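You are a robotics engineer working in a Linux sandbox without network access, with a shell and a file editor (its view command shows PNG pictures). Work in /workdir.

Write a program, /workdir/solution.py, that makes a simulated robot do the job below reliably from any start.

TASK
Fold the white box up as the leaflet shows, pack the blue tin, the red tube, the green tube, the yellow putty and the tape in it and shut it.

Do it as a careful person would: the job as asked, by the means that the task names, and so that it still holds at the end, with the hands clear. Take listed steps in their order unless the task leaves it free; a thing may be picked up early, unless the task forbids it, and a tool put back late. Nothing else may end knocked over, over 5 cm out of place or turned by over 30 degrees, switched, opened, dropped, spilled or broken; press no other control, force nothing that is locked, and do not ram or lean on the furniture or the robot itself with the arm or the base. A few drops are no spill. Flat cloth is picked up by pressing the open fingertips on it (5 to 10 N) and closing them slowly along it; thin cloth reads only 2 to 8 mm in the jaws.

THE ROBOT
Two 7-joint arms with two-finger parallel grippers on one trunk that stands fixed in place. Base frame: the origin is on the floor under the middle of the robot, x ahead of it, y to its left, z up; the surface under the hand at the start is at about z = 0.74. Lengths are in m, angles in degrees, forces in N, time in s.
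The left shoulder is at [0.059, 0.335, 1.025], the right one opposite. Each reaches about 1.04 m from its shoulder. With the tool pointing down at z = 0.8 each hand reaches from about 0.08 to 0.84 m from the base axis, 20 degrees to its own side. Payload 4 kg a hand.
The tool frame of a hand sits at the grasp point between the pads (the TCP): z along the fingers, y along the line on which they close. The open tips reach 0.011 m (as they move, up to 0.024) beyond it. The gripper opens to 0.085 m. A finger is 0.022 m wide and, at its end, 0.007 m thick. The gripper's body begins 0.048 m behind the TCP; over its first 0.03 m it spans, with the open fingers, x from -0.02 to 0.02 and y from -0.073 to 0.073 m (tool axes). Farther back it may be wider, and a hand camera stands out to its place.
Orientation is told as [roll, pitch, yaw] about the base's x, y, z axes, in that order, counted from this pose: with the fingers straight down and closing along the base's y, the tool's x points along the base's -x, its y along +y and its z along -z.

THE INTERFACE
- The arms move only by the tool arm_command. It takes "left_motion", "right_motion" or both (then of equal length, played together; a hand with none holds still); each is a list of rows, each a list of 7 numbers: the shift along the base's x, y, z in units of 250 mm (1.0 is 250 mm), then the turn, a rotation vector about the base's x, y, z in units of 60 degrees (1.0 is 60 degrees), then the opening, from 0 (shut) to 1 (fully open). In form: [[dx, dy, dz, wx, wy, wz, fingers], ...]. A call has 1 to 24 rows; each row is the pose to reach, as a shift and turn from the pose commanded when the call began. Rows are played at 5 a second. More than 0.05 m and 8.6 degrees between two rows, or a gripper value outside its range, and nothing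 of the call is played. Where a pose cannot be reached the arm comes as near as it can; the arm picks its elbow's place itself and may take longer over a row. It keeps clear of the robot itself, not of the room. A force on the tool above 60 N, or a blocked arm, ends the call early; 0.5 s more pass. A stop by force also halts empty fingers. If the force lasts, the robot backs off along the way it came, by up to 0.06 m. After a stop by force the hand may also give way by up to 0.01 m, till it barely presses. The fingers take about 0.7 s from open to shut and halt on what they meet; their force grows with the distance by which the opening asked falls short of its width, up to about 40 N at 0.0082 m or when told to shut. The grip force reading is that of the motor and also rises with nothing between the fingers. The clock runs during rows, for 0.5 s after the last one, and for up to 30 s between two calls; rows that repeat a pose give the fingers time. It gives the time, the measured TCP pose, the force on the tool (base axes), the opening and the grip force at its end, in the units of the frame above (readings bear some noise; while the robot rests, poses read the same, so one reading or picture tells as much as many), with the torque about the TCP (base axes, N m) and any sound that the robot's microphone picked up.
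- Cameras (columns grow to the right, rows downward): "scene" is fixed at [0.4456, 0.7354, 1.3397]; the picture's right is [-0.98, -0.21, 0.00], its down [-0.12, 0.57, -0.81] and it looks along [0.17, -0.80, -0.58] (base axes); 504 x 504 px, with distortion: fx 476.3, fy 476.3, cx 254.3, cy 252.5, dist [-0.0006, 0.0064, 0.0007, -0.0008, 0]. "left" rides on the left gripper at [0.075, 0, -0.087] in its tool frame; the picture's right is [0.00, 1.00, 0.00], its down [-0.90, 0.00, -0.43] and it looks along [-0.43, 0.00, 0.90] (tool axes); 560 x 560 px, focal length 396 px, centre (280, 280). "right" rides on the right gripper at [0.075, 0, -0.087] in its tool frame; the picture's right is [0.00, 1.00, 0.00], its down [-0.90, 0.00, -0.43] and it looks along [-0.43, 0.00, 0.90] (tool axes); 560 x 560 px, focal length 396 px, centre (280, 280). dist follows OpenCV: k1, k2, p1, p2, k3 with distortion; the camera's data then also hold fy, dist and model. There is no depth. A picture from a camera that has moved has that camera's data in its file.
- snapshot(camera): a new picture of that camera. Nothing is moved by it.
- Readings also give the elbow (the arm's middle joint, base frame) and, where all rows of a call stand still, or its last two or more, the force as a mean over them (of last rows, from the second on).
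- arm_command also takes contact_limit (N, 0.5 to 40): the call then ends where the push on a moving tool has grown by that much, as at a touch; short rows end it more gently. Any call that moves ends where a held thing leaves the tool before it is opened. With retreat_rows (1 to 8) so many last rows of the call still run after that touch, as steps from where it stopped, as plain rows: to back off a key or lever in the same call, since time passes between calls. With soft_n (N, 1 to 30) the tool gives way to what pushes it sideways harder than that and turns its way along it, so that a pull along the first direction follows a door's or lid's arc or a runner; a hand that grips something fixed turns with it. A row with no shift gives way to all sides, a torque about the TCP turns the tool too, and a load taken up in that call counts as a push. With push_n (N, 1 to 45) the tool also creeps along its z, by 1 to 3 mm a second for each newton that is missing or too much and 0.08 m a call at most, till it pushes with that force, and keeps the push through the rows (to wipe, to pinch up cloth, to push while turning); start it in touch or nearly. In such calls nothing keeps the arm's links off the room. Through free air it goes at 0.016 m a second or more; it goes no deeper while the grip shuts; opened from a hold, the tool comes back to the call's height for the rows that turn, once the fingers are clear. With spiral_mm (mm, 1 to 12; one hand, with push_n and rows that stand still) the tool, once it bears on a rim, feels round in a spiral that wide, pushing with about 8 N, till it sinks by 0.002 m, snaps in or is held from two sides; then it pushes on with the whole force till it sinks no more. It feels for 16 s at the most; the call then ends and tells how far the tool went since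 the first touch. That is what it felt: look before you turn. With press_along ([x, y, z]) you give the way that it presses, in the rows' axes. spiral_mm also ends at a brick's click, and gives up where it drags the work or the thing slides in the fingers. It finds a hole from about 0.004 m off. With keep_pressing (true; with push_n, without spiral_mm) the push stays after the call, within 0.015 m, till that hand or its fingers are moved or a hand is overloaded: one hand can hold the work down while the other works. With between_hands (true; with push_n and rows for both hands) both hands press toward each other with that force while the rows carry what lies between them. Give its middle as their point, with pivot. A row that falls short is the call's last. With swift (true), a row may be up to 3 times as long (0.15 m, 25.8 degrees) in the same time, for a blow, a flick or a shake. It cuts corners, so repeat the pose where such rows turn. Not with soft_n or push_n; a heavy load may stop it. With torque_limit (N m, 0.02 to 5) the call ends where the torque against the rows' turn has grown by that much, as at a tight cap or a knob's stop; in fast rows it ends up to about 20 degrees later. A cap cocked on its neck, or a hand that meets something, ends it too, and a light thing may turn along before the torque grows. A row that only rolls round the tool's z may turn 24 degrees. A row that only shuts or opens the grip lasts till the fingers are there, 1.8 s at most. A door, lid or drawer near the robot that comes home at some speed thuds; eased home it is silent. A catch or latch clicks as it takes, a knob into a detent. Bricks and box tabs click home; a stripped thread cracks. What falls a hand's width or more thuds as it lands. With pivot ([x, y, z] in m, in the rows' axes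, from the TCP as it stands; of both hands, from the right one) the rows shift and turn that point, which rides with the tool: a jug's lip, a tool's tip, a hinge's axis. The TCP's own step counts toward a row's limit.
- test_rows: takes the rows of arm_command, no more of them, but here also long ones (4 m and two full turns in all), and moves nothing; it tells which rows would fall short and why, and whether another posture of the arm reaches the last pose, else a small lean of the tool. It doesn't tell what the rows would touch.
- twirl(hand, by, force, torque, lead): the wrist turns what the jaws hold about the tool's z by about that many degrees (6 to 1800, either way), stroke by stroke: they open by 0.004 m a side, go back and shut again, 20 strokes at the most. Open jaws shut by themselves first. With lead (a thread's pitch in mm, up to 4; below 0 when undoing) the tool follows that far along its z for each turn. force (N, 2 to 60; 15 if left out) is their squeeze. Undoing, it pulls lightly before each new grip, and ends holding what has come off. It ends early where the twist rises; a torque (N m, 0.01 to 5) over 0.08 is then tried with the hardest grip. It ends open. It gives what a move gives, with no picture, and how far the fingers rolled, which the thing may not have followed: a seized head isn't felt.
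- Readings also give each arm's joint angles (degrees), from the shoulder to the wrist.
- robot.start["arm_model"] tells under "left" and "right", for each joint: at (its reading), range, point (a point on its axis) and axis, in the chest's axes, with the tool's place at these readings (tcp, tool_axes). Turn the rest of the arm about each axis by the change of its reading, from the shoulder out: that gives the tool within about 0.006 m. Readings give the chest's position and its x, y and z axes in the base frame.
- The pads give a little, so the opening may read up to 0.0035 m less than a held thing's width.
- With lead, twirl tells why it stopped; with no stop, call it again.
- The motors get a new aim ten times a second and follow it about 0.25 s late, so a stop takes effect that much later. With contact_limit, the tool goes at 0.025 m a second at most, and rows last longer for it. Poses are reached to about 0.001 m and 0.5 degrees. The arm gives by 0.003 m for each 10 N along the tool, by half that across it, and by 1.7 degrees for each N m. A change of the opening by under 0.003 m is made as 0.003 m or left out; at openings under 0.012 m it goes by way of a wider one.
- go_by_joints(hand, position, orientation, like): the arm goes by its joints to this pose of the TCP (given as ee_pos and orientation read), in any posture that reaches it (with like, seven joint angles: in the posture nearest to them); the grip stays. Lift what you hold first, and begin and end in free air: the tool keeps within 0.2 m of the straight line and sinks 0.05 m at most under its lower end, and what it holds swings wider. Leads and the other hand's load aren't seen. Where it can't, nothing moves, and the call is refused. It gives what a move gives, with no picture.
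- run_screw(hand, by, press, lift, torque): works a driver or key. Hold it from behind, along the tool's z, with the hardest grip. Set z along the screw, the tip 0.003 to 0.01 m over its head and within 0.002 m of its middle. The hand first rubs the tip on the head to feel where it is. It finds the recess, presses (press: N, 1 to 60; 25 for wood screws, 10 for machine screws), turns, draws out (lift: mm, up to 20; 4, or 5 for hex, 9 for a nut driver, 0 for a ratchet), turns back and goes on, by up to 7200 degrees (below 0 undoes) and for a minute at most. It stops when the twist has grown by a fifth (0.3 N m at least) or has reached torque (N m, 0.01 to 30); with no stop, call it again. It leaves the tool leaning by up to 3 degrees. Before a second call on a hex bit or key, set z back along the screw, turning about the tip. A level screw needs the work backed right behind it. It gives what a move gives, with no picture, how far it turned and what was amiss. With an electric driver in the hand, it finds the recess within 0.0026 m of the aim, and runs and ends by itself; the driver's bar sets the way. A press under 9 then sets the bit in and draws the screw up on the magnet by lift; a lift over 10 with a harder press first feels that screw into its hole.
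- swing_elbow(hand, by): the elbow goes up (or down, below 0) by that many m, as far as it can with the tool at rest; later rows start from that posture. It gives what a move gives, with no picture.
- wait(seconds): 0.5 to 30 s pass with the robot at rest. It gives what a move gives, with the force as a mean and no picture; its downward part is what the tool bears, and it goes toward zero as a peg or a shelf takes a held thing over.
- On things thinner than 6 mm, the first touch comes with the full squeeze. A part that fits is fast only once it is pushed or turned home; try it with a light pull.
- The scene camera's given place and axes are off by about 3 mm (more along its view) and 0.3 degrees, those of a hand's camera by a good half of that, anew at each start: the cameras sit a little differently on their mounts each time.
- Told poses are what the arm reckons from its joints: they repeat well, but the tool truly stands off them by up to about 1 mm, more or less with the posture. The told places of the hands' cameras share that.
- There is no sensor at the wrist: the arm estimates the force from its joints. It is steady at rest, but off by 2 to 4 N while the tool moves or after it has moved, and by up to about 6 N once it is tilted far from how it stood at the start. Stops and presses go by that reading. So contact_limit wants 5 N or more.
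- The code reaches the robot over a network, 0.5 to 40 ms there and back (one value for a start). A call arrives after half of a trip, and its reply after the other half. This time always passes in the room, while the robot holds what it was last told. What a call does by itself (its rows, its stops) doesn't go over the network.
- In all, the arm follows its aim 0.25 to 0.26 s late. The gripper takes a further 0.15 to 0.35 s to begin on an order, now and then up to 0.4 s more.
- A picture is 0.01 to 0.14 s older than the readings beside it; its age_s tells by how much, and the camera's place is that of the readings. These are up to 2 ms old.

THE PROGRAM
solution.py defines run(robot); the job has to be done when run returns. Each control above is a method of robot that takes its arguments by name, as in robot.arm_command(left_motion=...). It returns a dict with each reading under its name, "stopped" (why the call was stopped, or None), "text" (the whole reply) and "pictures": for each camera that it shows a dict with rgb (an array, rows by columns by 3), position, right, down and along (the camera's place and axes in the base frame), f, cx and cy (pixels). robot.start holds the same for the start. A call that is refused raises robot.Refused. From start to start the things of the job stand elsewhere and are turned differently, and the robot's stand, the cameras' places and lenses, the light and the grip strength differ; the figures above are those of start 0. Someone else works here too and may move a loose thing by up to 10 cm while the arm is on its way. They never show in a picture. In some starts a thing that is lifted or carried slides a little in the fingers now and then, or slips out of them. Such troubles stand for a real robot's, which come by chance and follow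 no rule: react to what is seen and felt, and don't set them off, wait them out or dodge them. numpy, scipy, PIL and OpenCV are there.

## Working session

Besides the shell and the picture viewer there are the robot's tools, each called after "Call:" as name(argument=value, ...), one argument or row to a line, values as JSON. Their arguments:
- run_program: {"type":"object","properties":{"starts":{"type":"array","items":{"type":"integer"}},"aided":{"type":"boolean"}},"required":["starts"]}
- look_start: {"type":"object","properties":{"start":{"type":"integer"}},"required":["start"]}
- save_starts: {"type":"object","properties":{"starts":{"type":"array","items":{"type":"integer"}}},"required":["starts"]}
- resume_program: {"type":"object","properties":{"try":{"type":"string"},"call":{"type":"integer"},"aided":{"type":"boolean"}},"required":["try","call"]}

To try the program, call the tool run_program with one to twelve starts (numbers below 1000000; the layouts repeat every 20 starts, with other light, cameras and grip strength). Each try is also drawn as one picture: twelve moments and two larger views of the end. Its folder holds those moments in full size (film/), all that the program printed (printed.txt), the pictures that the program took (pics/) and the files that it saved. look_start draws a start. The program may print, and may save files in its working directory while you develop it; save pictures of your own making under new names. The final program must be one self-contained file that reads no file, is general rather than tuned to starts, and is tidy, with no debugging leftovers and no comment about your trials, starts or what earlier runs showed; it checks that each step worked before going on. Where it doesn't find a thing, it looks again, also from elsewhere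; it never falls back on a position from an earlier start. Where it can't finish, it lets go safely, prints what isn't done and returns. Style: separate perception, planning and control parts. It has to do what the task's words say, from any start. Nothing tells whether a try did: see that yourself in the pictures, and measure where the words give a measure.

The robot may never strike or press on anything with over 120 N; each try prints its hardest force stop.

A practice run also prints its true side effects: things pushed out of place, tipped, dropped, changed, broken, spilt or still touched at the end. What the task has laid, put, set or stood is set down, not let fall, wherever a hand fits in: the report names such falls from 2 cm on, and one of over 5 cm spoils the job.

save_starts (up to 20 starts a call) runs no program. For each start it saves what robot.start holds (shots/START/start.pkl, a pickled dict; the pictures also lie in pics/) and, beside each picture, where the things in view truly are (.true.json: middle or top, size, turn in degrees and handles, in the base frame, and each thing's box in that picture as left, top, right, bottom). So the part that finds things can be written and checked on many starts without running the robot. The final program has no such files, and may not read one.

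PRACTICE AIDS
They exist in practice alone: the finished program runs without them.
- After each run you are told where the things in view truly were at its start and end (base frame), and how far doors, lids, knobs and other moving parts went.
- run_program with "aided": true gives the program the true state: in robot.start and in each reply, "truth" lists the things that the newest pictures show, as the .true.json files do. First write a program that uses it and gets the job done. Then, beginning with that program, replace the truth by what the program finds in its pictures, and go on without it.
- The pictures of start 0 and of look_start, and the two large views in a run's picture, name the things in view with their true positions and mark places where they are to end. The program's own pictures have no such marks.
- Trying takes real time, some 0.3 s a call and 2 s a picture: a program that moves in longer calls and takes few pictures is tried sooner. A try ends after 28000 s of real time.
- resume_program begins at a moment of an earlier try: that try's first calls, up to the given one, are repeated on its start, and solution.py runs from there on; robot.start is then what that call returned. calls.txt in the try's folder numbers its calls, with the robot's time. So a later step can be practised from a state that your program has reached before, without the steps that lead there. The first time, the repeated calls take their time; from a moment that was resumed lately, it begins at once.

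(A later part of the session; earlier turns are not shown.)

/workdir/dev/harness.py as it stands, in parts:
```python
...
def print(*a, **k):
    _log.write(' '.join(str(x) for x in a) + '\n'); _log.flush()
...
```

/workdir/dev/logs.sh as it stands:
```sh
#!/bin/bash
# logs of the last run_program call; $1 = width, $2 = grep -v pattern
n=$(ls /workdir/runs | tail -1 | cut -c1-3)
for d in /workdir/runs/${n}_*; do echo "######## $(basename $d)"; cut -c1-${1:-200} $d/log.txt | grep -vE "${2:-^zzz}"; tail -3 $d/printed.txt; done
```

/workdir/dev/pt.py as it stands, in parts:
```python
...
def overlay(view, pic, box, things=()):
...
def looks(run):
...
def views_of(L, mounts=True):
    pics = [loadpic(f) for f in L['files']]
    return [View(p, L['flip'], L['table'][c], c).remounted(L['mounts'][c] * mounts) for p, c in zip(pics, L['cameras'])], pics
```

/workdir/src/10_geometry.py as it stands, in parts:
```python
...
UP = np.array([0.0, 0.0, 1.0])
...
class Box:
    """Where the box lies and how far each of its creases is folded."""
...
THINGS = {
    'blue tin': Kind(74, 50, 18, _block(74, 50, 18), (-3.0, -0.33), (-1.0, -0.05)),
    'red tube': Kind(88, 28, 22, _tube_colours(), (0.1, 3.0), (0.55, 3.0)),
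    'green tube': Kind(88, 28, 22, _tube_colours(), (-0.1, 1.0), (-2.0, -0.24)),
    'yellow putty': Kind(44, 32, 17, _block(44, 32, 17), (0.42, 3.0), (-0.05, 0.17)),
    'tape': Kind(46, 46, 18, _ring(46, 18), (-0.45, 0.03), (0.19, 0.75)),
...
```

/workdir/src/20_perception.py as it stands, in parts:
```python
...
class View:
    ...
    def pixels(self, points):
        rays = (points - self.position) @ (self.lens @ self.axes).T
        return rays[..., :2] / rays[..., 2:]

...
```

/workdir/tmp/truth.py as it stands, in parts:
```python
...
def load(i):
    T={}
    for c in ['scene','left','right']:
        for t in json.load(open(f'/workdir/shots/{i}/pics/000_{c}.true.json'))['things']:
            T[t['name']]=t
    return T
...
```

Call:
run_program(
  starts=[0,2,14],
  aided=true,
)

```text
start 0: the program ran to its end; ended at 941 s after 520 calls; force stops 0; side effects: none; picture: runs/046_start0/film.png
truly, at the start (base frame, m): white box middle [0.667, 0.048, 0.741], turned 143.0 degrees; blue tin middle [0.655, 0.324, 0.749], turned -92.0 degrees; white box inside top [0.666, 0.046, 0.742], turned 143.0 degrees; red tube middle [0.53, 0.303, 0.748], turned -18.0 degrees; green tube middle [0.503, -0.265, 0.748], turned -8.0 degrees; yellow putty middle [0.624, -0.333, 0.748], turned -124.0 degrees; tape middle [0.665, -0.253, 0.749], turned 2.0 degrees; white box lid flap middle [0.493, -0.18, 0.741], turned to 0.0 degrees (shut 90.0, open 0.0); white box right side middle [0.583, 0.112, 0.741], turned to -0.0 degrees (shut 90.0, open 0.0); white box right front ear middle [0.645, 0.192, 0.741], turned to -0.0 degrees (shut 90.0, open 0.0); white box lid middle [0.548, -0.108, 0.741], turned to 0.0 degrees (shut 90.0, open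 0.0); white box left lid wing middle [0.622, -0.169, 0.741], turned to 0.0 degrees (shut 90.0, open 0.0); white box right back ear middle [0.523, 0.032, 0.741], turned to 0.0 degrees (shut 90.0, open 0.0); white box right lid wing middle [0.47, -0.052, 0.741], turned to 0.0 degrees (shut 90.0, open 0.0); white box back wall middle [0.606, -0.032, 0.741], turned to -0.0 degrees (shut 90.0, open 0.0); white box left back ear middle [0.69, -0.095, 0.741], turned to 0.0 degrees (shut 90.0, open 0.0)
truly, at the end (base frame, m): white box middle [0.51, 0.081, 0.741], turned 179.0 degrees; blue tin middle [0.493, 0.12, 0.751], turned 0.0 degrees; white box inside top [0.51, 0.08, 0.742], turned 179.0 degrees; red tube middle [0.487, 0.065, 0.75], turned -1.0 degrees; green tube middle [0.488, 0.028, 0.75], turned -2.0 degrees; yellow putty middle [0.559, 0.043, 0.751], turned 179.0 degrees; tape middle [0.659, 0.089, 0.749], turned -16.0 degrees; white box left side middle [0.591, 0.08, 0.766], turned to 89.3 degrees (shut 90.0, open 0.0); white box left front ear middle [0.563, 0.154, 0.766], turned to 89.6 degrees (shut 90.0, open 0.0); white box left back ear middle [0.564, 0.003, 0.766], turned to 78.7 degrees (shut 90.0, open 0.0); white box wall top middle [0.51, 0.154, 0.79], turned to 84.4 degrees (shut 90.0, open 0.0); white box inner wall middle [0.51, 0.151, 0.766], turned to 94.7 degrees (shut 90.0, open 0.0); white box front wall middle [0.51, 0.157, 0.766], turned to 89.4 degrees (shut 90.0, open 0.0); cream window mount middle [0.503, 0.493, 0.755], turned -90.0 degrees; sheet rest middle [0.503, 0.493, 0.747], turned -90.0 degrees; white box back wall middle [0.509, -0.018, 0.748], turned to 15.0 degrees (shut 90.0, open 0.0)
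truly, parts that move: white box lid flap turns from 90 (shut) to 0 (open) degrees: 0 at the start, 0 to 106.8 on the way, 53.7 at the end; white box right side turns from 90 (shut) to 0 (open) degrees: -0 at the start, -0 to 142.3 on the way, 88.9 at the end; white box right front ear turns from 90 (shut) to 0 (open) degrees: -0 at the start, -13.5 to 143.7 on the way, 89.6 at the end; white box lid turns from 90 (shut) to 0 (open) degrees: 0 at the start, -0.7 to 21 on the way, 15.4 at the end; white box left lid wing turns from 90 (shut) to 0 (open) degrees: 0 at the start, 0 to 141.5 on the way, 84.4 at the end; white box right back ear turns from 90 (shut) to 0 (open) degrees: 0 at the start, -13.5 to 141.8 on the way, 83.3 at the end; white box right lid wing turns from 90 (shut) to 0 (open) degrees: 0 at the start, 0 to 150.8 on the way, 89.8 at the end; white box back wall turns from 90 (shut) to 0 (open) degrees: -0 at the start, -1.6 to 58.4 on the way, 15 at the end

start 2: the program ran to its end; ended at 1110 s after 611 calls; force stops 2, the hardest at 71 N; side effects: none; picture: runs/046_start2/film.png
truly, at the start (base frame, m): white box middle [0.392, -0.035, 0.741], turned -1.0 degrees; blue tin middle [0.469, 0.357, 0.749], turned -51.0 degrees; white box inside top [0.392, -0.034, 0.742], turned -1.0 degrees; red tube middle [0.319, 0.32, 0.748], turned 2.0 degrees; green tube middle [0.426, -0.308, 0.748], turned 13.0 degrees; yellow putty middle [0.531, -0.31, 0.748], turned 142.0 degrees; tape middle [0.615, -0.345, 0.749], turned 118.0 degrees; white box right back ear middle [0.498, 0.063, 0.741], turned to 0.0 degrees (shut 90.0, open 0.0); white box back wall middle [0.393, 0.065, 0.741], turned to -0.0 degrees (shut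 90.0, open 0.0); white box right lid wing middle [0.49, 0.163, 0.741], turned to 0.0 degrees (shut 90.0, open 0.0); white box lid middle [0.394, 0.16, 0.741], turned to 0.0 degrees (shut 90.0, open 0.0); white box right front ear middle [0.496, -0.138, 0.741], turned to -0.0 degrees (shut 90.0, open 0.0); white box inner wall middle [0.39, -0.189, 0.741], turned to -0.0 degrees (shut 90.0, open 0.0); white box wall top middle [0.39, -0.162, 0.741], turned to -0.0 degrees (shut 90.0, open 0.0); white box right side middle [0.498, -0.036, 0.741], turned to -0.0 degrees (shut 90.0, open 0.0); white box front wall middle [0.391, -0.135, 0.741], turned to -0.0 degrees (shut 90.0, open 0.0)
truly, at the end (base frame, m): white box middle [0.388, -0.113, 0.741], turned -4.0 degrees; blue tin middle [0.368, -0.151, 0.751], turned -4.0 degrees; white box inside top [0.388, -0.111, 0.742], turned -4.0 degrees; red tube middle [0.369, -0.097, 0.75], turned -4.0 degrees; green tube middle [0.373, -0.063, 0.75], turned 6.0 degrees; yellow putty middle [0.444, -0.082, 0.751], turned 4.0 degrees; tape middle [0.438, -0.138, 0.751], turned 85.0 degrees; white box lid flap middle [0.403, 0.083, 0.879], turned to 67.7 degrees (shut 90.0, open 0.0); white box right lid wing middle [0.477, 0.034, 0.817], turned to 86.7 degrees (shut 90.0, open 0.0); white box lid middle [0.4, 0.053, 0.804], turned to 48.6 degrees (shut 90.0, open 0.0); white box left lid wing middle [0.323, 0.045, 0.817], turned to 90.9 degrees (shut 90.0, open 0.0); white box wall top middle [0.383, -0.186, 0.79], turned to 85.7 degrees (shut 90.0, open 0.0); white box inner wall middle [0.383, -0.182, 0.766], turned to 93.4 degrees (shut 90.0, open 0.0); white box front wall middle [0.383, -0.188, 0.766], turned to 89.4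 degrees (shut 90.0, open 0.0); white box left side middle [0.307, -0.107, 0.766], turned to 89.1 degrees (shut 90.0, open 0.0); white box right front ear middle [0.435, -0.189, 0.766], turned to 89.6 degrees (shut 90.0, open 0.0)
truly, parts that move: white box right back ear turns from 90 (shut) to 0 (open) degrees: 0 at the start, -20.3 to 139.6 on the way, 82.4 at the end; white box back wall turns from 90 (shut) to 0 (open) degrees: -0 at the start, -1.7 to 5.7 on the way, 2.8 at the end; white box right lid wing turns from 90 (shut) to 0 (open) degrees: 0 at the start, 0 to 146.6 on the way, 86.7 at the end; white box lid turns from 90 (shut) to 0 (open) degrees: 0 at the start, -0.6 to 101.6 on the way, 48.6 at the end; white box right front ear turns from 90 (shut) to 0 (open) degrees: -0 at the start, -20.4 to 141.2 on the way, 89.6 at the end; white box inner wall turns from 90 (shut) to 0 (open) degrees: -0 at the start, -0 to 123.9 on the way, 93.4 at the end; white box wall top turns from 90 (shut) to 0 (open) degrees: -0 at the start, -3.2 to 92.1 on the way, 85.7 at the end; white box right side turns from 90 (shut) to 0 (open) degrees: -0 at the start, -0 to 144.5 on the way, 89.1 at the end

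start 14: the program ran to its end; ended at 1125 s after 630 calls; force stops 2, the hardest at 77 N; side effects: none; picture: runs/046_start14/film.png
truly, at the start (base frame, m): white box middle [0.505, 0.094, 0.741], turned 133.0 degrees; blue tin middle [0.373, 0.259, 0.749], turned 163.0 degrees; white box inside top [0.504, 0.093, 0.742], turned 133.0 degrees; red tube middle [0.537, 0.378, 0.748], turned -18.0 degrees; green tube middle [0.508, -0.301, 0.748], turned 15.0 degrees; yellow putty middle [0.692, -0.235, 0.748], turned 8.0 degrees; tape middle [0.41, -0.211, 0.749], turned 95.0 degrees; white box left lid wing middle [0.425, -0.112, 0.741], turned to 0.0 degrees (shut 90.0, open 0.0); white box left back ear middle [0.504, -0.051, 0.741], turned to 0.0 degrees (shut 90.0, open 0.0); white box right front ear middle [0.508, 0.241, 0.741], turned to -0.0 degrees (shut 90.0, open 0.0); white box right side middle [0.433, 0.171, 0.741], turned to 0.0 degrees (shut 90.0, open 0.0); white box front wall middle [0.578, 0.162, 0.741], turned to -0.0 degrees (shut 90.0, open 0.0); white box wall top middle [0.598, 0.181, 0.741], turned to -0.0 degrees (shut 90.0, open 0.0); white box inner wall middle [0.618, 0.199, 0.741], turned to -0.0 degrees (shut 90.0, open 0.0); white box lid middle [0.362, -0.039, 0.741], turned to -0.0 degrees (shut 90.0, open 0.0); easel upright middle [0.477, -0.415, 0.748], turned -90.0 degrees
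truly, at the end (base frame, m): white box middle [0.423, 0.133, 0.741], turned -177.0 degrees; blue tin middle [0.404, 0.17, 0.751], turned -177.0 degrees; white box inside top [0.423, 0.131, 0.742], turned -177.0 degrees; red tube middle [0.401, 0.117, 0.751], turned -5.0 degrees; green tube middle [0.403, 0.091, 0.75], turned -10.0 degrees; yellow putty middle [0.476, 0.095, 0.751], turned 2.0 degrees; tape middle [0.471, 0.156, 0.751], turned 39.0 degrees; white box lid flap middle [0.432, -0.068, 0.878], turned to 62.1 degrees (shut 90.0, open 0.0); white box left lid wing middle [0.508, -0.018, 0.817], turned to 85.8 degrees (shut 90.0, open 0.0); white box lid middle [0.431, -0.034, 0.803], turned to 46.9 degrees (shut 90.0, open 0.0); white box right lid wing middle [0.353, -0.025, 0.817], turned to 89.2 degrees (shut 90.0, open 0.0); white box wall top middle [0.42, 0.206, 0.79], turned to 84.7 degrees (shut 90.0, open 0.0); white box inner wall middle [0.42, 0.202, 0.766], turned to 94.4 degrees (shut 90.0, open 0.0); white box front wall middle [0.419, 0.208, 0.766], turned to 89.4 degrees (shut 90.0, open 0.0); white box right side middle [0.341, 0.129, 0.766], turned to 89.1 degrees (shut 90.0, open 0.0); white box right front ear middle [0.367, 0.203, 0.766], turned to 89.6 degrees (shut 90.0, open 0.0)
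truly, parts that move: white box left lid wing turns from 90 (shut) to 0 (open) degrees: 0 at the start, 0 to 145.6 on the way, 85.8 at the end; white box left back ear turns from 90 (shut) to 0 (open) degrees: 0 at the start, -14.9 to 138.7 on the way, 81.7 at the end; white box right front ear turns from 90 (shut) to 0 (open) degrees: -0 at the start, -14.4 to 140.7 on the way, 89.6 at the end; white box right side turns from 90 (shut) to 0 (open) degrees: 0 at the start, 0 to 142.7 on the way, 89.1 at the end; white box front wall turns from 90 (shut) to 0 (open) degrees: -0 at the start, -1.8 to 91.1 on the way, 89.4 at the end; white box wall top turns from 90 (shut) to 0 (open) degrees: -0 at the start, -3.2 to 91.5 on the way, 84.7 at the end; white box inner wall turns from 90 (shut) to 0 (open) degrees: -0 at the start, -0 to 122.9 on the way, 94.4 at the end; white box lid turns from 90 (shut) to 0 (open) degrees: -0 at the start, -1 to 100.8 on the way, 46.9 at the end
```

```bash
cd /workdir && dev/logs.sh 220
```

```text
######## 046_start0
   ~~ hand gap 1 at row 13/23 {'left': array([684. ,  72. , 260. ,  72.3,  -9.1,   4.1,  85. ]), 'right': array([ 573.2,  -82.4,  260. , -146.9,    0. ,    0. ,   85. ])}
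  survey flip 1.0 box [666.6  47.5 142.7] err [-0.3 -0.  -0.1] edge 398.9
    b 655 324 -92 z9 err 0.2 -0.4 -1 | r 530 303 -18 z8 err -0.9 -0.1 1 | g 503 -265 -8 z8 err -0.4 0.3 0 | y 624 -333 -124 z8 err -0.1 0.4 -1 | t 665 -253 2 z9 err -0.8 1.6 0
== loosen_wing call 25
    close right green tube 503 -265 -8 z8 err -1.1 0.3 -0
    carry green tube right turn 180 lean [0. 0.] gap 12 to [ 504.9 -356.    -0. ] call 31
    width 22.9
    close right green tube 506 -356 0 z8 err -1.0 0.8 -0
  look true 92 8 179.0/0 err [-0.4 -0.4  0.1]  t=86
  look true 92 8 179.1/0 err [-0.2 -0.3 -0. ] NW=34 t=129
== loosen_far_side call 90
  look true 98 9 178.6/0 err [-0.2 -0.1  0.1] FS=24 FW=22 t=173
== loosen_flap call 116
  look true 93 10 179.7/0 err [-0.7 -0.4  0.1]  t=195
  look true 95 9 179.3/0 err [-0.2 -0.2 -0.1] FLAP=16 t=239
== loosen_inner_wall call 161
  look true 97 9 179.9/0 err [ 0.  -0.2  0.1] INNER=17 t=284
== fold_sides call 186
  look true 99 8 180.4/0 err [ 0.5 -0.2 -0.1] NS=85 NFE=-1(-6) NBE=-1(-6) FS=85 FFE=-1 FBE=-1 t=410
== fold_ears call 229
  look true 102 8 180.4/0 err [ 0.4 -0.5  0. ] NS=81 NFE=85 NBE=84 FS=82 FFE=82 FBE=82 t=536
== roll_front call 282
  look true 102 9 180.4/0 err [-1.7  0.4  0.7] FRONT=50 TOP=20 INNER=67 t=581
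== tuck_front call 312
   !! stopped in row 5 (left hand): the held thing left the tool; the commanded pose is now the measured one
   !! heard: click, click
  look true 102 9 179.9/0 err [ 0.5  0.9 -0. ] FRONT=89 TOP=86 INNER=93 NS=89 NFE=90 FS=89 FFE=90 t=639
== shift_tray call 352
  look true 106 84 179.0/0 err [2.1 1.3 0.8]  t=657
== fold_back call 365
  look true 109 83 180.7/0 err [0.5 1.9 0.1] BACK=58(22) LID=21(8) t=704
== fold_lid_flaps call 390
  look true 110 83 180.6/0 err [ 1.   0.9 -0.5] FLAP=54 NW=90 FW=84 t=797
== pack blue tin call 426
    close left blue tin 655 324 -92 z9 err -0.0 -0.4 -0
    carry blue tin left turn 90 lean [0. 0.] gap 12 to [491.5 119.    0.1] call 432
    width 74.0
    close left blue tin 492 119 0 z11 err 0.3 0.7 -0
== pack red tube call 443
    close left red tube 530 303 -18 z8 err -0.1 -0.3 0
    carry red tube left turn 180 lean [0. 0.] gap 12 to [487.6  67.    0.1] call 450
    width 22.3
    close left red tube 487 66 0 z10 err -0.6 -0.1 -0
== pack green tube call 460
    close right green tube 506 -356 0 z8 err -0.8 -0.1 1
    carry green tube right turn 180 lean [0. 0.] gap 12 to [487.7  29.    0.1] call 467
    width 22.3
    close right green tube 488 29 -1 z10 err -1.3 0.2 -0
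== pack yellow putty call 478
    close right yellow putty 624 -333 -124 z8 err 0.3 -0.3 -1
    carry yellow putty right turn 180 lean [0. 0.] gap 12 to [558.7  45.1   0.1] call 485
    width 32.0
    close right yellow putty None
== pack tape call 503
    close right tape 665 -253 2 z9 err 0.1 0.6 0
    carry tape right turn 180 lean [0. 0.] gap 12 to [556.6 105.1   0.1] call 509
    width 43.6
   !! right hand out of reach, approached as far as the arm can: row 5 (row 5: joint 4 at its end (1 is at the shoulder); short by 0.016 m and 1.0 degrees)
  TROUBLE in pack : a pose is out of reach call 515 {'left': array([508.9, 470. , 170. , 180. ,   0. ,   0. ,  85. ]), 'right': array([ 659.3,   90.2,   30.5, -171.7,   -0.2,   -0.1,   34. ])}
   !! right hand out of reach, approached as far as the arm can: row 6 (row 6: joint 4 at its end (1 is at the shoulder); short by 0.012 m and 0.0 degrees)
  TROUBLE in let_go : a pose is out of reach call 519 {'left': array([508.9, 470. , 170. , 180. ,   0. ,   0. ,  85. ]), 'right': array([ 657.5,   88.8,   62.4, -171.7,   -0.5,   -0.2,   55.6])}
Stopped: a pose is out of reach.  Not done: pack the tape, see that all is packed, shut the lid
== end call 520 real 493 cpu 35
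######## 046_start14
   ~~ hand gap 1 at row 10/23 {'left': array([527.6, 113.4, 260. ,  38.2,   0.1,  -0.1,  85. ]), 'right': array([ 386. ,  -13.3,  260. , -133.9,    0. ,    0. ,   85. ])}
  survey flip 1.0 box [505.   94.3 133. ] err [ 0.  -0.8 -0.2] edge 299.0
    b 373 259 163 z9 err 0.5 -0.4 -0 | r 537 378 -18 z8 err 0.4 -0.8 -0 | g 508 -301 15 z8 err -1.4 0.4 -0 | y 692 -235 8 z8 err -1.5 -0.0 -1 | t 410 -211 95 z9 err -0.1 -0.3 0
== loosen_wing call 25
    close left blue tin 373 259 163 z9 err 0.2 -1.0 1
    carry blue tin left turn 0 lean [0. 0.] gap 12 to [369. 328. 180.] call 31
    width 49.9
    close left blue tin 368 328 180 z9 err 0.1 -0.8 -1
    close right green tube 508 -301 15 z8 err -1.3 -0.3 -0
    carry green tube right turn 180 lean [0. 0.] gap 12 to [ 549. -296.   -0.] call 48
    width 22.7
    close right green tube 551 -297 0 z8 err -1.7 -0.4 -0
    close right tape 410 -211 95 z9 err 0.1 -0.8 0
    carry tape right turn 180 lean [0. 0.] gap 12 to [ 465. -356.    0.] call 65
    width 42.9
    close right tape 465 -356 67 z9 err -0.2 -0.5 0
  look true 132 37 167.3/0 err [-0.1 -0.7 -0.2]  t=129
  look true 96 17 180.6/0 err [-0.2 -0.8 -0.1]  t=150
  look true 96 17 180.8/0 err [ 0.2 -0.6 -0.1] NW=34 t=192
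== loosen_far_side call 138
  look true 103 18 180.2/0 err [ 0.  -0.7 -0.1] FS=24 FW=23 t=240
== loosen_flap call 164
  look true 92 19 179.9/0 err [-0.4 -0.2 -0.1]  t=263
  look true 93 19 179.5/0 err [ 0.  -0.6 -0.3] FLAP=15 t=308
== loosen_inner_wall call 206
  look true 95 19 180.0/0 err [ 0.1 -0.3 -0.1] INNER=16 t=352
== fold_sides call 231
  look true 97 18 180.2/0 err [ 0.5 -0.5 -0.2] NS=85 NFE=-1(-6) NBE=-1(-6) FS=85 FFE=-1 FBE=-1 t=477
== fold_ears call 274
  look true 98 17 180.2/0 err [ 0.8 -0.9 -0.2] NS=82 NFE=83 NBE=83 FS=80 FFE=83 FBE=82 t=604
== roll_front call 327
   !! stopped in row 5 (left hand): the held thing left the tool; the commanded pose is now the measured one
  look true 98 18 180.1/0 err [-1.7 -0.1  0.6] FRONT=51 TOP=23 INNER=67 t=651
== tuck_front call 358
   !! stopped in row 5 (left hand): the held thing left the tool; the commanded pose is now the measured one
   !! heard: click, click
  look true 96 18 178.7/0 err [ 0.3  0.4 -0.8] FRONT=89 TOP=90 INNER=89 NS=89 NFE=90 FS=89 FFE=90 t=716
== shift_tray call 403
  look BAD None true 105 84 178.2/0 err [3.3 0.9 1.7]  t=735
== fold_back call 416
  SHORT {'BACK': 11, 'LID': 4}
  look true 108 84 180.5/0 err [ 1.   1.1 -0.3] BACK=-0(11) LID=15(4) t=781
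== fold_lid_flaps call 439
  look true 109 84 180.4/0 err [ 1.   0.7 -0.6] LID=15(4) FLAP=54 NW=89 FW=87 t=874
== pack blue tin call 475
    close left blue tin 368 328 180 z9 err -0.1 0.4 -0
    carry blue tin left turn 270 lean [0. 0.] gap 12 to [391.4 119.3 179.8] call 481
    width 73.9
    close left blue tin 391 119 -180 z11 err -0.1 1.0 -0
== pack red tube call 491
    close left red tube 537 378 -18 z8 err -0.3 -1.0 0
    carry red tube left turn 180 lean [0. 0.] gap 12 to [387.2  67.3  -0.2] call 498
    width 22.4
    close left red tube 386 67 -2 z10 err -0.3 -0.8 1
== pack green tube call 508
    close right green tube 551 -297 0 z8 err -1.8 -0.3 -0
    carry green tube right turn 180 lean [0. 0.] gap 12 to [387.1  29.3  -0.2] call 515
    width 22.7
    close right green tube 388 29 0 z10 err -1.9 -0.6 -0
== pack yellow putty call 526
    close right yellow putty 692 -235 8 z8 err -0.4 -0.4 -0
    carry yellow putty right turn 0 lean [0. 0.] gap 12 to [458.1  45.1 179.8] call 533
    width 32.0
    close right yellow putty 459 45 0 z11 err -2.6 -1.7 -4
== pack tape call 544
    close right tape 465 -356 67 z9 err 0.2 -0.9 0
    carry tape right turn 180 lean [0. 0.] gap 12 to [456.4 105.1  -0.2] call 551
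    width 45.4
    close right tape 458 107 37 z11 err -1.9 -0.7 0
== check_packing call 562
  look true 111 85 181.5/0 err [ 0.4  0.9 -0.5] LID=15(4) FBE=75(83) t=1017
== shut_lid call 569
  SHORT {'BACK': 11, 'LID': 33, 'FLAP': 53, 'NBE': 83, 'FBE': 83}
  look BAD None true 111 85 181.5/0 err [1.  8.9 0.1] BACK=3(11) LID=47(33) FLAP=62(53) NBE=83 NW=89 FBE=82 FW=87 t=1066
== shut_lid call 596
   !! stopped in row 16 (right hand): the force on the tool passed its limit at 67 N (the readings are from after the stop); the commanded pose is now the measured one
  TROUBLE in shut_lid : stopped in row 16 (right hand): the force on the tool passed its limit at 67 N (the readings are from after the stop); the commanded pose is now the measured one call 603 {'left': array([413.3, 19
  SHORT {'BACK': 11, 'LID': 33, 'FLAP': 53, 'NBE': 83, 'FBE': 83}
  look BAD None true 116 106 182.6/0 err [ 0.2 14.7 -1.1] BACK=3(11) LID=47(33) FLAP=62(53) NBE=83 NW=89 FBE=82 FW=87 t=1096
== shut_lid call 613
   !! stopped in row 16 (right hand): the force on the tool passed its limit at 77 N (the readings are from after the stop); the commanded pose is now the measured one
  TROUBLE in shut_lid : stopped in row 16 (right hand): the force on the tool passed its limit at 77 N (the readings are from after the stop); the commanded pose is now the measured one call 620 {'left': array([416.6, 22
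  SHORT {'BACK': 11, 'LID': 42, 'FLAP': 53, 'NBE': 83, 'FBE': 83}
  look true 124 133 182.6/0 err [ 0.9 -0.3 -0.5] BACK=3(11) LID=47 FLAP=62(53) NBE=83 NW=89 FBE=82 FW=86 t=1125
Stopped: stopped in row 16 (right hand): the force on the tool passed its limit at 77 N (the readings are from after the stop); the commanded pose is now the measured one.  Not done: shut the lid
== end call 630 real 562 cpu 44
######## 046_start2
   ~~ hand gap 1 at row 11/23 {'left': array([392.3,  64.6, 260. ,  94.4,  -0.2,  -0. ,  85. ]), 'right': array([ 394.9, -125.4,  260. ,  -93.5,    0. ,    0. ,   85. ])}
  survey flip -1.0 box [391.8  35.  180.7] err [ 0.7 -1.6  0.1] edge 250.1
    b 469 -357 51 z9 err 1.3 -2.5 0 | r 319 -320 -2 z8 err 1.2 0.2 -1 | g 426 308 -13 z8 err -0.1 -0.6 1 | y 531 310 -142 z8 err 0.8 0.2 -0 | t 615 345 -118 z9 err 0.3 0.1 0
== loosen_wing call 24
    close right red tube 319 -320 -2 z8 err 0.2 0.2 -0
    carry red tube right turn 180 lean [0. 0.] gap 12 to [ 320.1 -356.    -0. ] call 30
    width 22.4
    close right red tube 321 -355 1 z8 err -0.6 0.1 0
  look true 92 30 180.1/0 err [ 0.2 -1.6  0.2]  t=79
  look true 92 30 180.2/0 err [ 0.6 -1.2  0.1] NW=34 t=119
== loosen_far_side call 85
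  look true 101 31 179.5/0 err [ 0.5 -1.3  0.2] FS=24 FW=22 t=164
== loosen_flap call 110
  look true 92 25 179.9/0 err [ 0.4 -1.6  0.3]  t=186
  look true 94 25 179.8/0 err [ 0.3 -1.4  0. ] FLAP=16 t=229
== loosen_inner_wall call 153
  look true 96 25 180.1/0 err [ 0.1 -1.2  0.3] INNER=16 t=275
== fold_sides call 178
  look true 97 24 180.3/0 err [ 0.4 -1.4  0.2] NS=86 NFE=-8 NBE=-8 FS=86 FFE=-9 FBE=-9 t=398
== fold_ears call 219
  look true 98 24 180.3/0 err [ 0.7 -1.5  0.3] NS=82 NFE=85 NBE=82 FS=82 FFE=84 FBE=82 t=523
== roll_front call 270
  look true 98 24 180.2/0 err [-2.3  0.2  1.1] FRONT=49 TOP=23 INNER=67 t=570
== tuck_front call 300
   !! heard: click, click / stopped in row 2 (right hand): the held thing left the tool; the commanded pose is now the measured one
  look true 93 27 176.9/0 err [ 0.4  0.6 -0.7] FRONT=89 TOP=91 INNER=88 NS=89 NFE=90 FS=89 FFE=90 t=630
== shift_tray call 339
  look BAD None true 120 85 174.3/0 err [8.7 1.  5.6]  t=647
== fold_back call 352
  SHORT {'BACK': 11, 'LID': 4}
  look true 128 85 180.2/0 err [0.5 1.1 0.2] BACK=-0(11) LID=16(4) t=692
== fold_lid_flaps call 375
  look true 129 84 180.2/0 err [ 0.7  0.8 -0.5] LID=15(4) FLAP=56 NW=91 FW=88 t=785
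== pack blue tin call 411
    close right blue tin 469 -357 51 z9 err -0.4 -1.2 0
    carry blue tin right turn 270 lean [0. 0.] gap 12 to [361.7 120.1  -0.3] call 417
    width 73.9
    close right blue tin 360 122 -0 z11 err 0.0 -2.6 0
== pack red tube call 428
    close right red tube 321 -355 1 z8 err -0.8 -0.1 -0
    carry red tube right turn 180 lean [0. 0.] gap 12 to [357.4  68.1  -0.3] call 435
    width 22.4
    close right red tube 357 70 1 z10 err -0.2 -0.4 -1
== pack green tube call 446
    close left green tube 426 308 -13 z8 err -0.8 0.6 0
    carry green tube left turn 180 lean [0. 0.] gap 12 to [357.2  30.1  -0.3] call 453
    width 22.7
    close left green tube 358 30 -0 z10 err -1.4 -0.2 0
== pack yellow putty call 463
    close left yellow putty None
    close left yellow putty None
    close left yellow putty 531 310 -142 z8 err 0.9 1.1 0
    carry yellow putty left turn 180 lean [0. 0.] gap 12 to [428.3  45.8  -0.3] call 509
    width 32.0
    close left yellow putty None
== pack tape call 527
    close left tape 615 345 -118 z9 err -0.1 1.4 0
    carry tape left turn 180 lean [0. 0.] gap 12 to [426.6 105.8  -0.3] call 533
    width 46.1
    close left tape 428 109 -87 z11 err -1.3 -0.5 0
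== check_packing call 543
  look true 128 87 181.9/0 err [ 1.   0.9 -0.3] LID=16(4) FBE=71(83) t=1000
== shut_lid call 550
  SHORT {'BACK': 11, 'LID': 36, 'FLAP': 53, 'NBE': 83, 'FBE': 83}
  look true 128 86 181.8/0 err [1.5 1.4 0.4] BACK=3(11) LID=48(36) FLAP=68(53) NBE=82 NW=91 FBE=82 FW=86 t=1050
== shut_lid call 577
   !! stopped in row 16 (left hand): the force on the tool passed its limit at 71 N (the readings are from after the stop); the commanded pose is now the measured one
  TROUBLE in shut_lid : stopped in row 16 (left hand): the force on the tool passed its limit at 71 N (the readings are from after the stop); the commanded pose is now the measured one call 584 {'left': array([379.9, 184
  SHORT {'BACK': 11, 'LID': 41, 'FLAP': 53, 'NBE': 83, 'FBE': 83}
  look true 133 98 183.1/0 err [0.8 1.9 0.8] BACK=3(11) LID=49(41) FLAP=68(53) NBE=82 NW=91 FBE=82 FW=87 t=1080
== shut_lid call 594
   !! stopped in row 16 (left hand): the force on the tool passed its limit at 69 N (the readings are from after the stop); the commanded pose is now the measured one
  TROUBLE in shut_lid : stopped in row 16 (left hand): the force on the tool passed its limit at 69 N (the readings are from after the stop); the commanded pose is now the measured one call 601 {'left': array([380.4, 198
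  SHORT {'BACK': 11, 'LID': 41, 'FLAP': 53, 'NBE': 83, 'FBE': 83}
  look true 138 113 184.1/0 err [0.7 2.1 0.8] BACK=3(11) LID=49(41) FLAP=68(53) NBE=82 NW=91 FBE=82 FW=87 t=1110
Stopped: stopped in row 16 (left hand): the force on the tool passed its limit at 69 N (the readings are from after the stop); the commanded pose is now the measured one.  Not done: shut the lid
== end call 611 real 554 cpu 44
```

```bash
cd /workdir && ls runs/046_start0 runs/046_start0/film && grep -n "" runs/046_start0/calls.txt | sed -n 364,392p | cut -c1-170 && python3 - <<'E'
import sys; sys.path.insert(0,'dev')
exec(open('dev/pt.py').read())
for r in ('046_start0','046_start2'):
    for L in looks(r):
        if L['kind']=='box' and L['step'] in('fold_back','shift_tray'): print(r,L['step'],[f.split('/')[-1] for f in L['files']])
E
```

```text
runs/046_start0:
calls.txt
film
film.png
jlog.pkl
log.txt
looks.pkl
pics
printed.txt
solution.py
states.pkl

runs/046_start0/film:
00_0s.png
01_41s.png
02_75s.png
03_109s.png
04_159s.png
05_224s.png
06_284s.png
07_442s.png
08_617s.png
09_768s.png
10_899s.png
11_941s.png
364:364 656.6 s snapshot
365:365 656.6 s snapshot
366:366 659.1 s arm_command
367:367 660.0 s swing_elbow
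368:368 660.8 s swing_elbow
369:369 661.5 s arm_command
370:370 662.3 s swing_elbow
371:371 664.1 s arm_command
372:372 665.6 s arm_command
373:373 666.3 s arm_command
374:374 667.1 s arm_command
375:375 667.9 s swing_elbow
376:376 672.5 s arm_command
377:377 677.0 s arm_command
378:378 682.2 s arm_command
379:379 686.6 s arm_command
380:380 690.7 s arm_command
381:381 694.7 s arm_command
382:382 696.7 s arm_command
383:383 697.4 s arm_command
384:384 698.5 s arm_command
385:385 700.8 s arm_command
386:386 701.6 s swing_elbow
387:387 702.4 s swing_elbow
388:388 703.5 s wait
389:389 703.5 s snapshot
390:390 703.5 s snapshot
391:391 706.1 s arm_command
392:392 706.9 s swing_elbow
046_start0 shift_tray ['411_left', '412_right']
046_start0 fold_back ['437_left', '438_right']
046_start2 shift_tray ['396_right', '397_left']
046_start2 fold_back ['420_right', '421_left']
```

```bash
cd /workdir && python3 - <<'E'
import sys; sys.path.insert(0,'dev')
exec(open('dev/pt.py').read())
ims=[]
for r in ('046_start0','046_start2'):
    row=[]
    for L in looks(r):
        if L['kind']=='box' and L['step'] in('fold_back','shift_tray'):
            vs,ps=views_of(L)
            row+=[cv2.resize(overlay(v,p,Box(*L['found'])),(420,420),interpolation=cv2.INTER_AREA) for v,p in zip(vs,ps)]
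    ims.append(np.hstack(row))
cv2.imwrite('tmp/m.png',np.vstack(ims))
E
```

```text
(no output)
```

View /workdir/tmp/m.png

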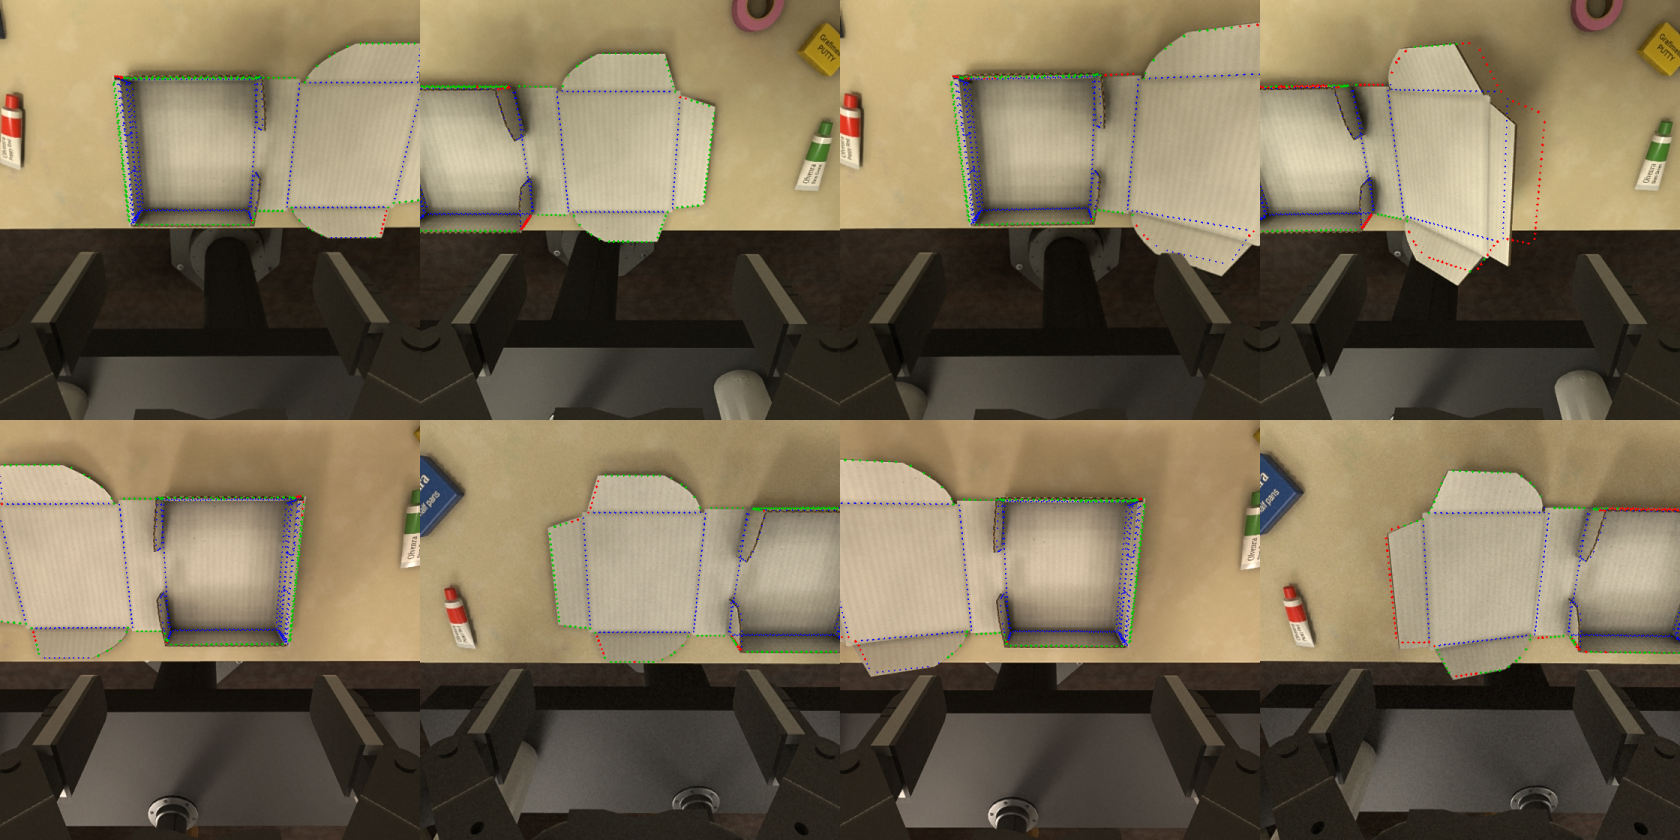

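```bash
cd /workdir && ls runs/046_start0/pics | tail -20; ls runs/046_start0/pics | wc -l; python3 - <<'E'
import pickle,glob
for r in ('046_start0','046_start2','046_start14'):
    Ls=pickle.load(open(f'runs/{r}/looks.pkl','rb'))
    for L in Ls:
        if L['kind']=='box' and L['step'] in('fold_ears','roll_front','tuck_front','fold_back','shift_tray','fold_lid_flaps'):
            t=L['true'][3]; print(r,L['step'],{k:t[k] for k in('near back ear','far back ear','near side','far side','back wall','lid')})
E
grep -n "def fold_back" -A8 snap/src_033/50_job.py; grep -n "def sweep_ear" -A3 snap/src_033/50_job.py; grep -h "BACK" runs/03[0-9]*/log.txt | cut -c1-200 | head -20
```

```text
511_left.json
511_left.png
519_right.json
519_right.png
530_right.json
530_right.png
537_right.json
537_right.png
549_right.json
549_right.png
555_left.json
555_left.png
556_right.json
556_right.png
562_right.json
562_right.png
569_scene.json
569_scene.png
573_scene.json
573_scene.png
104
046_start0 fold_ears {'near back ear': 83.9, 'far back ear': 81.7, 'near side': 81.3, 'far side': 81.5, 'back wall': 0.0, 'lid': -0.0}
046_start0 roll_front {'near back ear': 83.9, 'far back ear': 81.7, 'near side': 85.4, 'far side': 85.5, 'back wall': 0.0, 'lid': -0.0}
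046_start0 tuck_front {'near back ear': 83.8, 'far back ear': 81.6, 'near side': 89.1, 'far side': 89.1, 'back wall': 0.0, 'lid': -0.0}
046_start0 shift_tray {'near back ear': 83.8, 'far back ear': 81.6, 'near side': 89.1, 'far side': 89.1, 'back wall': 0.0, 'lid': -0.0}
046_start0 fold_back {'near back ear': 84.0, 'far back ear': 81.8, 'near side': 89.0, 'far side': 88.9, 'back wall': 58.4, 'lid': 21.0}
046_start0 fold_lid_flaps {'near back ear': 83.3, 'far back ear': 81.2, 'near side': 88.9, 'far side': 88.9, 'back wall': 15.0, 'lid': 15.0}
046_start2 fold_ears {'near back ear': 81.6, 'far back ear': 82.3, 'near side': 81.5, 'far side': 82.4, 'back wall': 0.0, 'lid': -0.0}
046_start2 roll_front {'near back ear': 81.5, 'far back ear': 82.3, 'near side': 86.4, 'far side': 86.7, 'back wall': 0.1, 'lid': -0.0}
046_start2 tuck_front {'near back ear': 81.4, 'far back ear': 82.1, 'near side': 89.4, 'far side': 89.4, 'back wall': -0.1, 'lid': 0.1}
046_start2 shift_tray {'near back ear': 81.4, 'far back ear': 82.1, 'near side': 89.4, 'far side': 89.4, 'back wall': -0.1, 'lid': 0.1}
046_start2 fold_back {'near back ear': 81.7, 'far back ear': 82.4, 'near side': 89.1, 'far side': 89.2, 'back wall': -0.1, 'lid': 15.8}
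046_start2 fold_lid_flaps {'near back ear': 81.3, 'far back ear': 82.0, 'near side': 89.1, 'far side': 89.1, 'back wall': 4.8, 'lid': 15.3}
046_start14 fold_ears {'near back ear': 83.1, 'far back ear': 81.6, 'near side': 81.8, 'far side': 80.2, 'back wall': 0.0, 'lid': -0.0}
046_start14 roll_front {'near back ear': 83.1, 'far back ear': 81.5, 'near side': 85.6, 'far side': 85.8, 'back wall': 0.1, 'lid': -0.0}
046_start14 tuck_front {'near back ear': 83.0, 'far back ear': 81.4, 'near side': 89.3, 'far side': 89.3, 'back wall': -0.0, 'lid': 0.0}
046_start14 shift_tray {'near back ear': 83.0, 'far back ear': 81.4, 'near side': 89.3, 'far side': 89.3, 'back wall': -0.0, 'lid': 0.0}
046_start14 fold_back {'near back ear': 83.2, 'far back ear': 81.7, 'near side': 89.2, 'far side': 89.1, 'back wall': -0.0, 'lid': 15.2}
046_start14 fold_lid_flaps {'near back ear': 82.8, 'far back ear': 81.3, 'near side': 89.1, 'far side': 89.1, 'back wall': 5.4, 'lid': 14.6}
211:    def fold_back(self):
212-        arms = self.arms
213-        self.hover(left=self.box.pose(0, 10, 0, 180, (0, -22)), right=self.box.pose(0, 320, 0, -180, (0, 33)))
214-        self.hold('left', 0, 10, (0, -22))
215-        way_back = self.scoop('right', 'back wall', 'flap', 18, 103, 35)
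216-        arms.move(STEADY, right=way_back[::3] + [way_back[-1].shifted(self.box.way(0, 40))])
217-        self.lift(hands=['left'])
218-        self.box = self.box.folded({'back wall': 48})
219-        show(arms, 'rest')
137:    def sweep_ear(self, hand, name, sign, lean):
138-        self.crease(hand, name, (sign * 96, np.sign(lean) * 72.7), 16, (AWAY[hand], (-2, lean)), 145, 8, first=-12)
139-
140-    def fold_front(self):
press          L[-43 -72 21] F[-2 -4 1] R[ 51 -72 55] F[ 5 7 34] FRONT=89 TOP=75 INNER=98 BACK=-2 NS=88 NFE=90 NBE=84 FS=88 FFE=90 FBE=82 box 364.0 19.0 179.0/3 t=438
clicks 2       L[-43 -76 21] F[ 0 -3 -1] R[ 51 -75 52] F[ 1 3 25] FRONT=90 TOP=92 INNER=89 BACK=-3 NS=89 NFE=90 NBE=84 FS=89 FFE=90 FBE=82 box 360.0 16.0 176.0/9 t=441
back wall      L[ 0 10 3] F[ 1 0 24] R[ 1 10 218] F[ 2 1 -1] FRONT=89 TOP=88 INNER=91 BACK=80 LID=7 FLAP=28 NS=89 NFE=90 NBE=89 NW=34 FS=89 FFE=90 FBE=89 FW=22 box 371.0 155.8 180.1/0 t=480
rest           L[ 1 10 75] F[-1 1 -0] R[ 2 271 132] F[ 2 -2 0] FRONT=89 TOP=88 INNER=91 BACK=52 LID=7 FLAP=22 NS=89 NFE=90 NBE=84 NW=34 FS=89 FFE=90 FBE=84 FW=22 box 371.1 155.6 180.2/0 t=491
pressed        L[ -1 127 3] F[ 3 -1 23] R[ 1 259 132] F[ 2 -2 0] FRONT=89 TOP=88 INNER=91 BACK=26 LID=6 FLAP=22 NS=89 NFE=90 NBE=84 NW=34 FS=89 FFE=90 FBE=83 FW=22 box 371.0 144.0 180.0/32 t=498
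near wing      L[ -0 127 3] F[ 3 -1 23] R[ 61 196 30] F[ 2 0 -0] FRONT=89 TOP=88 INNER=91 BACK=26 LID=6 FLAP=22 NS=89 NFE=90 NBE=84 NW=34 FS=89 FFE=90 FBE=83 FW=22 box 372.0 144.0 180.0/32 t=508
  rest         L[ -0 127 3] F[ 2 -1 23] R[101 194 75] F[ 2 0 -2] FRONT=89 TOP=88 INNER=91 BACK=26 LID=6 FLAP=22 NS=89 NFE=90 NBE=84 NW=34 FS=89 FFE=90 FBE=83 FW=22 box 372.0 144.0 180.0/32 t=527
far wing       L[ -0 127 3] F[ 2 -1 23] R[-63 210 35] F[0 2 0] FRONT=89 TOP=88 INNER=91 BACK=26 LID=6 FLAP=22 NS=89 NFE=90 NBE=84 NW=34 FS=89 FFE=90 FBE=83 FW=28 box 372.0 144.0 180.0/31 t=536
  rest         L[ -0 127 3] F[ 2 -0 23] R[-101 209 75] F[-0 -1 -3] FRONT=89 TOP=88 INNER=91 BACK=26 LID=6 FLAP=22 NS=89 NFE=90 NBE=84 NW=34 FS=89 FFE=90 FBE=83 FW=28 box 372.0 144.0 180.0/31 t=555
flap           L[ -0 128 3] F[ 2 -2 22] R[ -0 224 58] F[2 1 1] FRONT=89 TOP=88 INNER=91 BACK=25 LID=4 FLAP=48 NS=89 NFE=90 NBE=84 NW=34 FS=89 FFE=90 FBE=83 FW=28 box 372.0 145.0 180.0/29 t=562
rest           L[ 1 90 69] F[ 0 2 -1] R[ 1 341 76] F[ 1 -0 -1] FRONT=89 TOP=88 INNER=91 BACK=24 LID=7 FLAP=48 NS=89 NFE=90 NBE=84 NW=34 FS=89 FFE=90 FBE=82 FW=28 box 371.9 155.7 180.3/0 t=570
blue tin       L[ 29 -19 6] F[-2 -0 3] R[ -7 406 230] F[ 0 -1 -1] FRONT=89 TOP=88 INNER=91 BACK=24 LID=7 FLAP=48 NS=89 NFE=90 NBE=84 NW=34 FS=89 FFE=90 FBE=82 FW=28 box 372.2 155.8 180.2/0 t=593
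red tube       L[24 36 8] F[ 0 -1 9] R[ -7 406 230] F[-1 -0 -2] FRONT=89 TOP=88 INNER=91 BACK=24 LID=7 FLAP=48 NS=89 NFE=90 NBE=84 NW=34 FS=89 FFE=90 FBE=82 FW=28 box 372.2 155.8 180.2/0 t=614
green tube     L[ -9 -244 230] F[-0 -0 0] R[ 24 -19 25] F[ 1 -1 1] FRONT=89 TOP=88 INNER=91 BACK=24 LID=7 FLAP=48 NS=89 NFE=90 NBE=84 NW=34 FS=89 FFE=90 FBE=82 FW=28 box 372.2 155.8 180.2/0 t=639
yellow putty   L[ -9 -244 230] F[-0 1 0] R[-47 34 6] F[-1 -1 1] FRONT=89 TOP=88 INNER=91 BACK=24 LID=7 FLAP=48 NS=89 NFE=90 NBE=84 NW=34 FS=89 FFE=90 FBE=82 FW=28 box 372.2 155.8 180.2/0 t=662
tape           L[ -9 -244 230] F[ 0 1 -1] R[-44 -21 6] F[-1 -1 1] FRONT=89 TOP=88 INNER=91 BACK=24 LID=7 FLAP=48 NS=89 NFE=90 NBE=84 NW=34 FS=89 FFE=90 FBE=82 FW=28 box 372.2 155.8 180.2/0 t=686
stop           L[ 0 -86 29] F[-1 -1 1] R[ 1 231 87] F[ 0 1 -0] FRONT=89 TOP=88 INNER=91 BACK=24 LID=6 FLAP=47 NS=89 NFE=90 NBE=84 NW=34 FS=89 FFE=90 FBE=82 FW=28 box 372.2 155.5 180.2/0 t=698
lid 90 0       L[ 0 -86 29] F[-1 -2 0] R[ -0 83 154] F[ 1 -0 -2] FRONT=89 TOP=88 INNER=91 BACK=24 LID=6 FLAP=47 NS=89 NFE=90 NBE=84 NW=34 FS=89 FFE=90 FBE=82 FW=28 box 372.2 155.6 180.2/0 t=704
lid 90 15      L[ 0 -86 29] F[-1 -2 0] R[ -0 57 137] F[ 1 -0 -1] FRONT=89 TOP=88 INNER=91 BACK=20 LID=6 FLAP=47 NS=89 NFE=90 NBE=84 NW=34 FS=89 FFE=90 FBE=82 FW=28 box 372.2 155.7 180.2/0 t=705
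lid 90 32      L[ 0 -86 29] F[-1 -2 0] R[ 0 41 110] F[ 1 -1 -1] FRONT=89 TOP=88 INNER=91 BACK=20 LID=6 FLAP=47 NS=89 NFE=90 NBE=84 NW=34 FS=89 FFE=90 FBE=82 FW=28 box 372.2 155.7 180.2/0 t=706
```

```bash
cd /workdir && cat > tmp/t20.py <<'E'
import sys; sys.path.insert(0,'dev')
exec(open('dev/pt.py').read())
row=[]
for r in ('046_start0','046_start2','046_start14'):
    for L in looks(r):
        if L['kind']=='thing' and L['name']=='yellow putty':
            vs,ps=views_of(L); v=vs[0]; k=THINGS['yellow putty']
            y,rd,l=np.moveaxis(v.colour,-1,0)
            m=(l>-2)&(y>k.yellow[0])&(rd>k.red[0])&(rd<k.red[1])
            im=np.clip(ps[0]['rgb']*1.2,0,255).astype(np.uint8)[...,::-1].copy()
            im2=im.copy(); im2[m]=(255,0,255)
            t=L['truth']['yellow putty']; c=np.array(t['centre'])*L['flip']*1000-UP*740
            p=v.pixels(c).astype(int); w=(slice(p[1]-60,p[1]+60),slice(p[0]-60,p[0]+60)); mm=y[w]>0.42
            print(r,L['found'] and np.array(L['found'][1:]),L['table'][L['cameras'][0]].round(2),'y',np.percentile(y[w][mm],[5,50,95]).round(2).tolist(),'r',np.percentile(rd[w][mm],[5,50,95]).round(2).tolist())
            row.append(np.vstack([cv2.resize(x,(280,280),interpolation=cv2.INTER_AREA) for x in (im,im2)]))
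cv2.imwrite('tmp/m.png',np.hstack(row[1:7]))
E
python3 tmp/t20.py
```

```text
046_start0 [ 624.3 -333.3   55.4    0. ] [0.4 0.1 5.1] y [0.64, 1.08, 1.18] r [0.07, 0.08, 0.13]
046_start0 None [0.4 0.1 5.1] y [0.44, 0.59, 0.79] r [0.04, 0.06, 0.16]
046_start2 None [0.4 0.2 5. ] y [0.44, 0.58, 1.06] r [0.04, 0.06, 0.15]
046_start2 None [0.4 0.2 5. ] y [0.43, 0.57, 1.04] r [0.04, 0.06, 0.15]
046_start2 [531.9 311.1 218.1   0. ] [0.4 0.2 5. ] y [0.59, 0.99, 1.19] r [0.06, 0.07, 0.11]
046_start2 None [0.4 0.2 5. ] y [0.45, 0.67, 0.87] r [0.04, 0.06, 0.09]
046_start14 [ 691.6 -235.4  187.5    0. ] [0.4 0.1 4.8] y [0.55, 0.96, 1.11] r [0.05, 0.07, 0.12]
046_start14 [456.4  43.3 355.7   1.5] [0.4 0.1 4.8] y [0.44, 0.66, 0.85] r [0.04, 0.06, 0.09]
```

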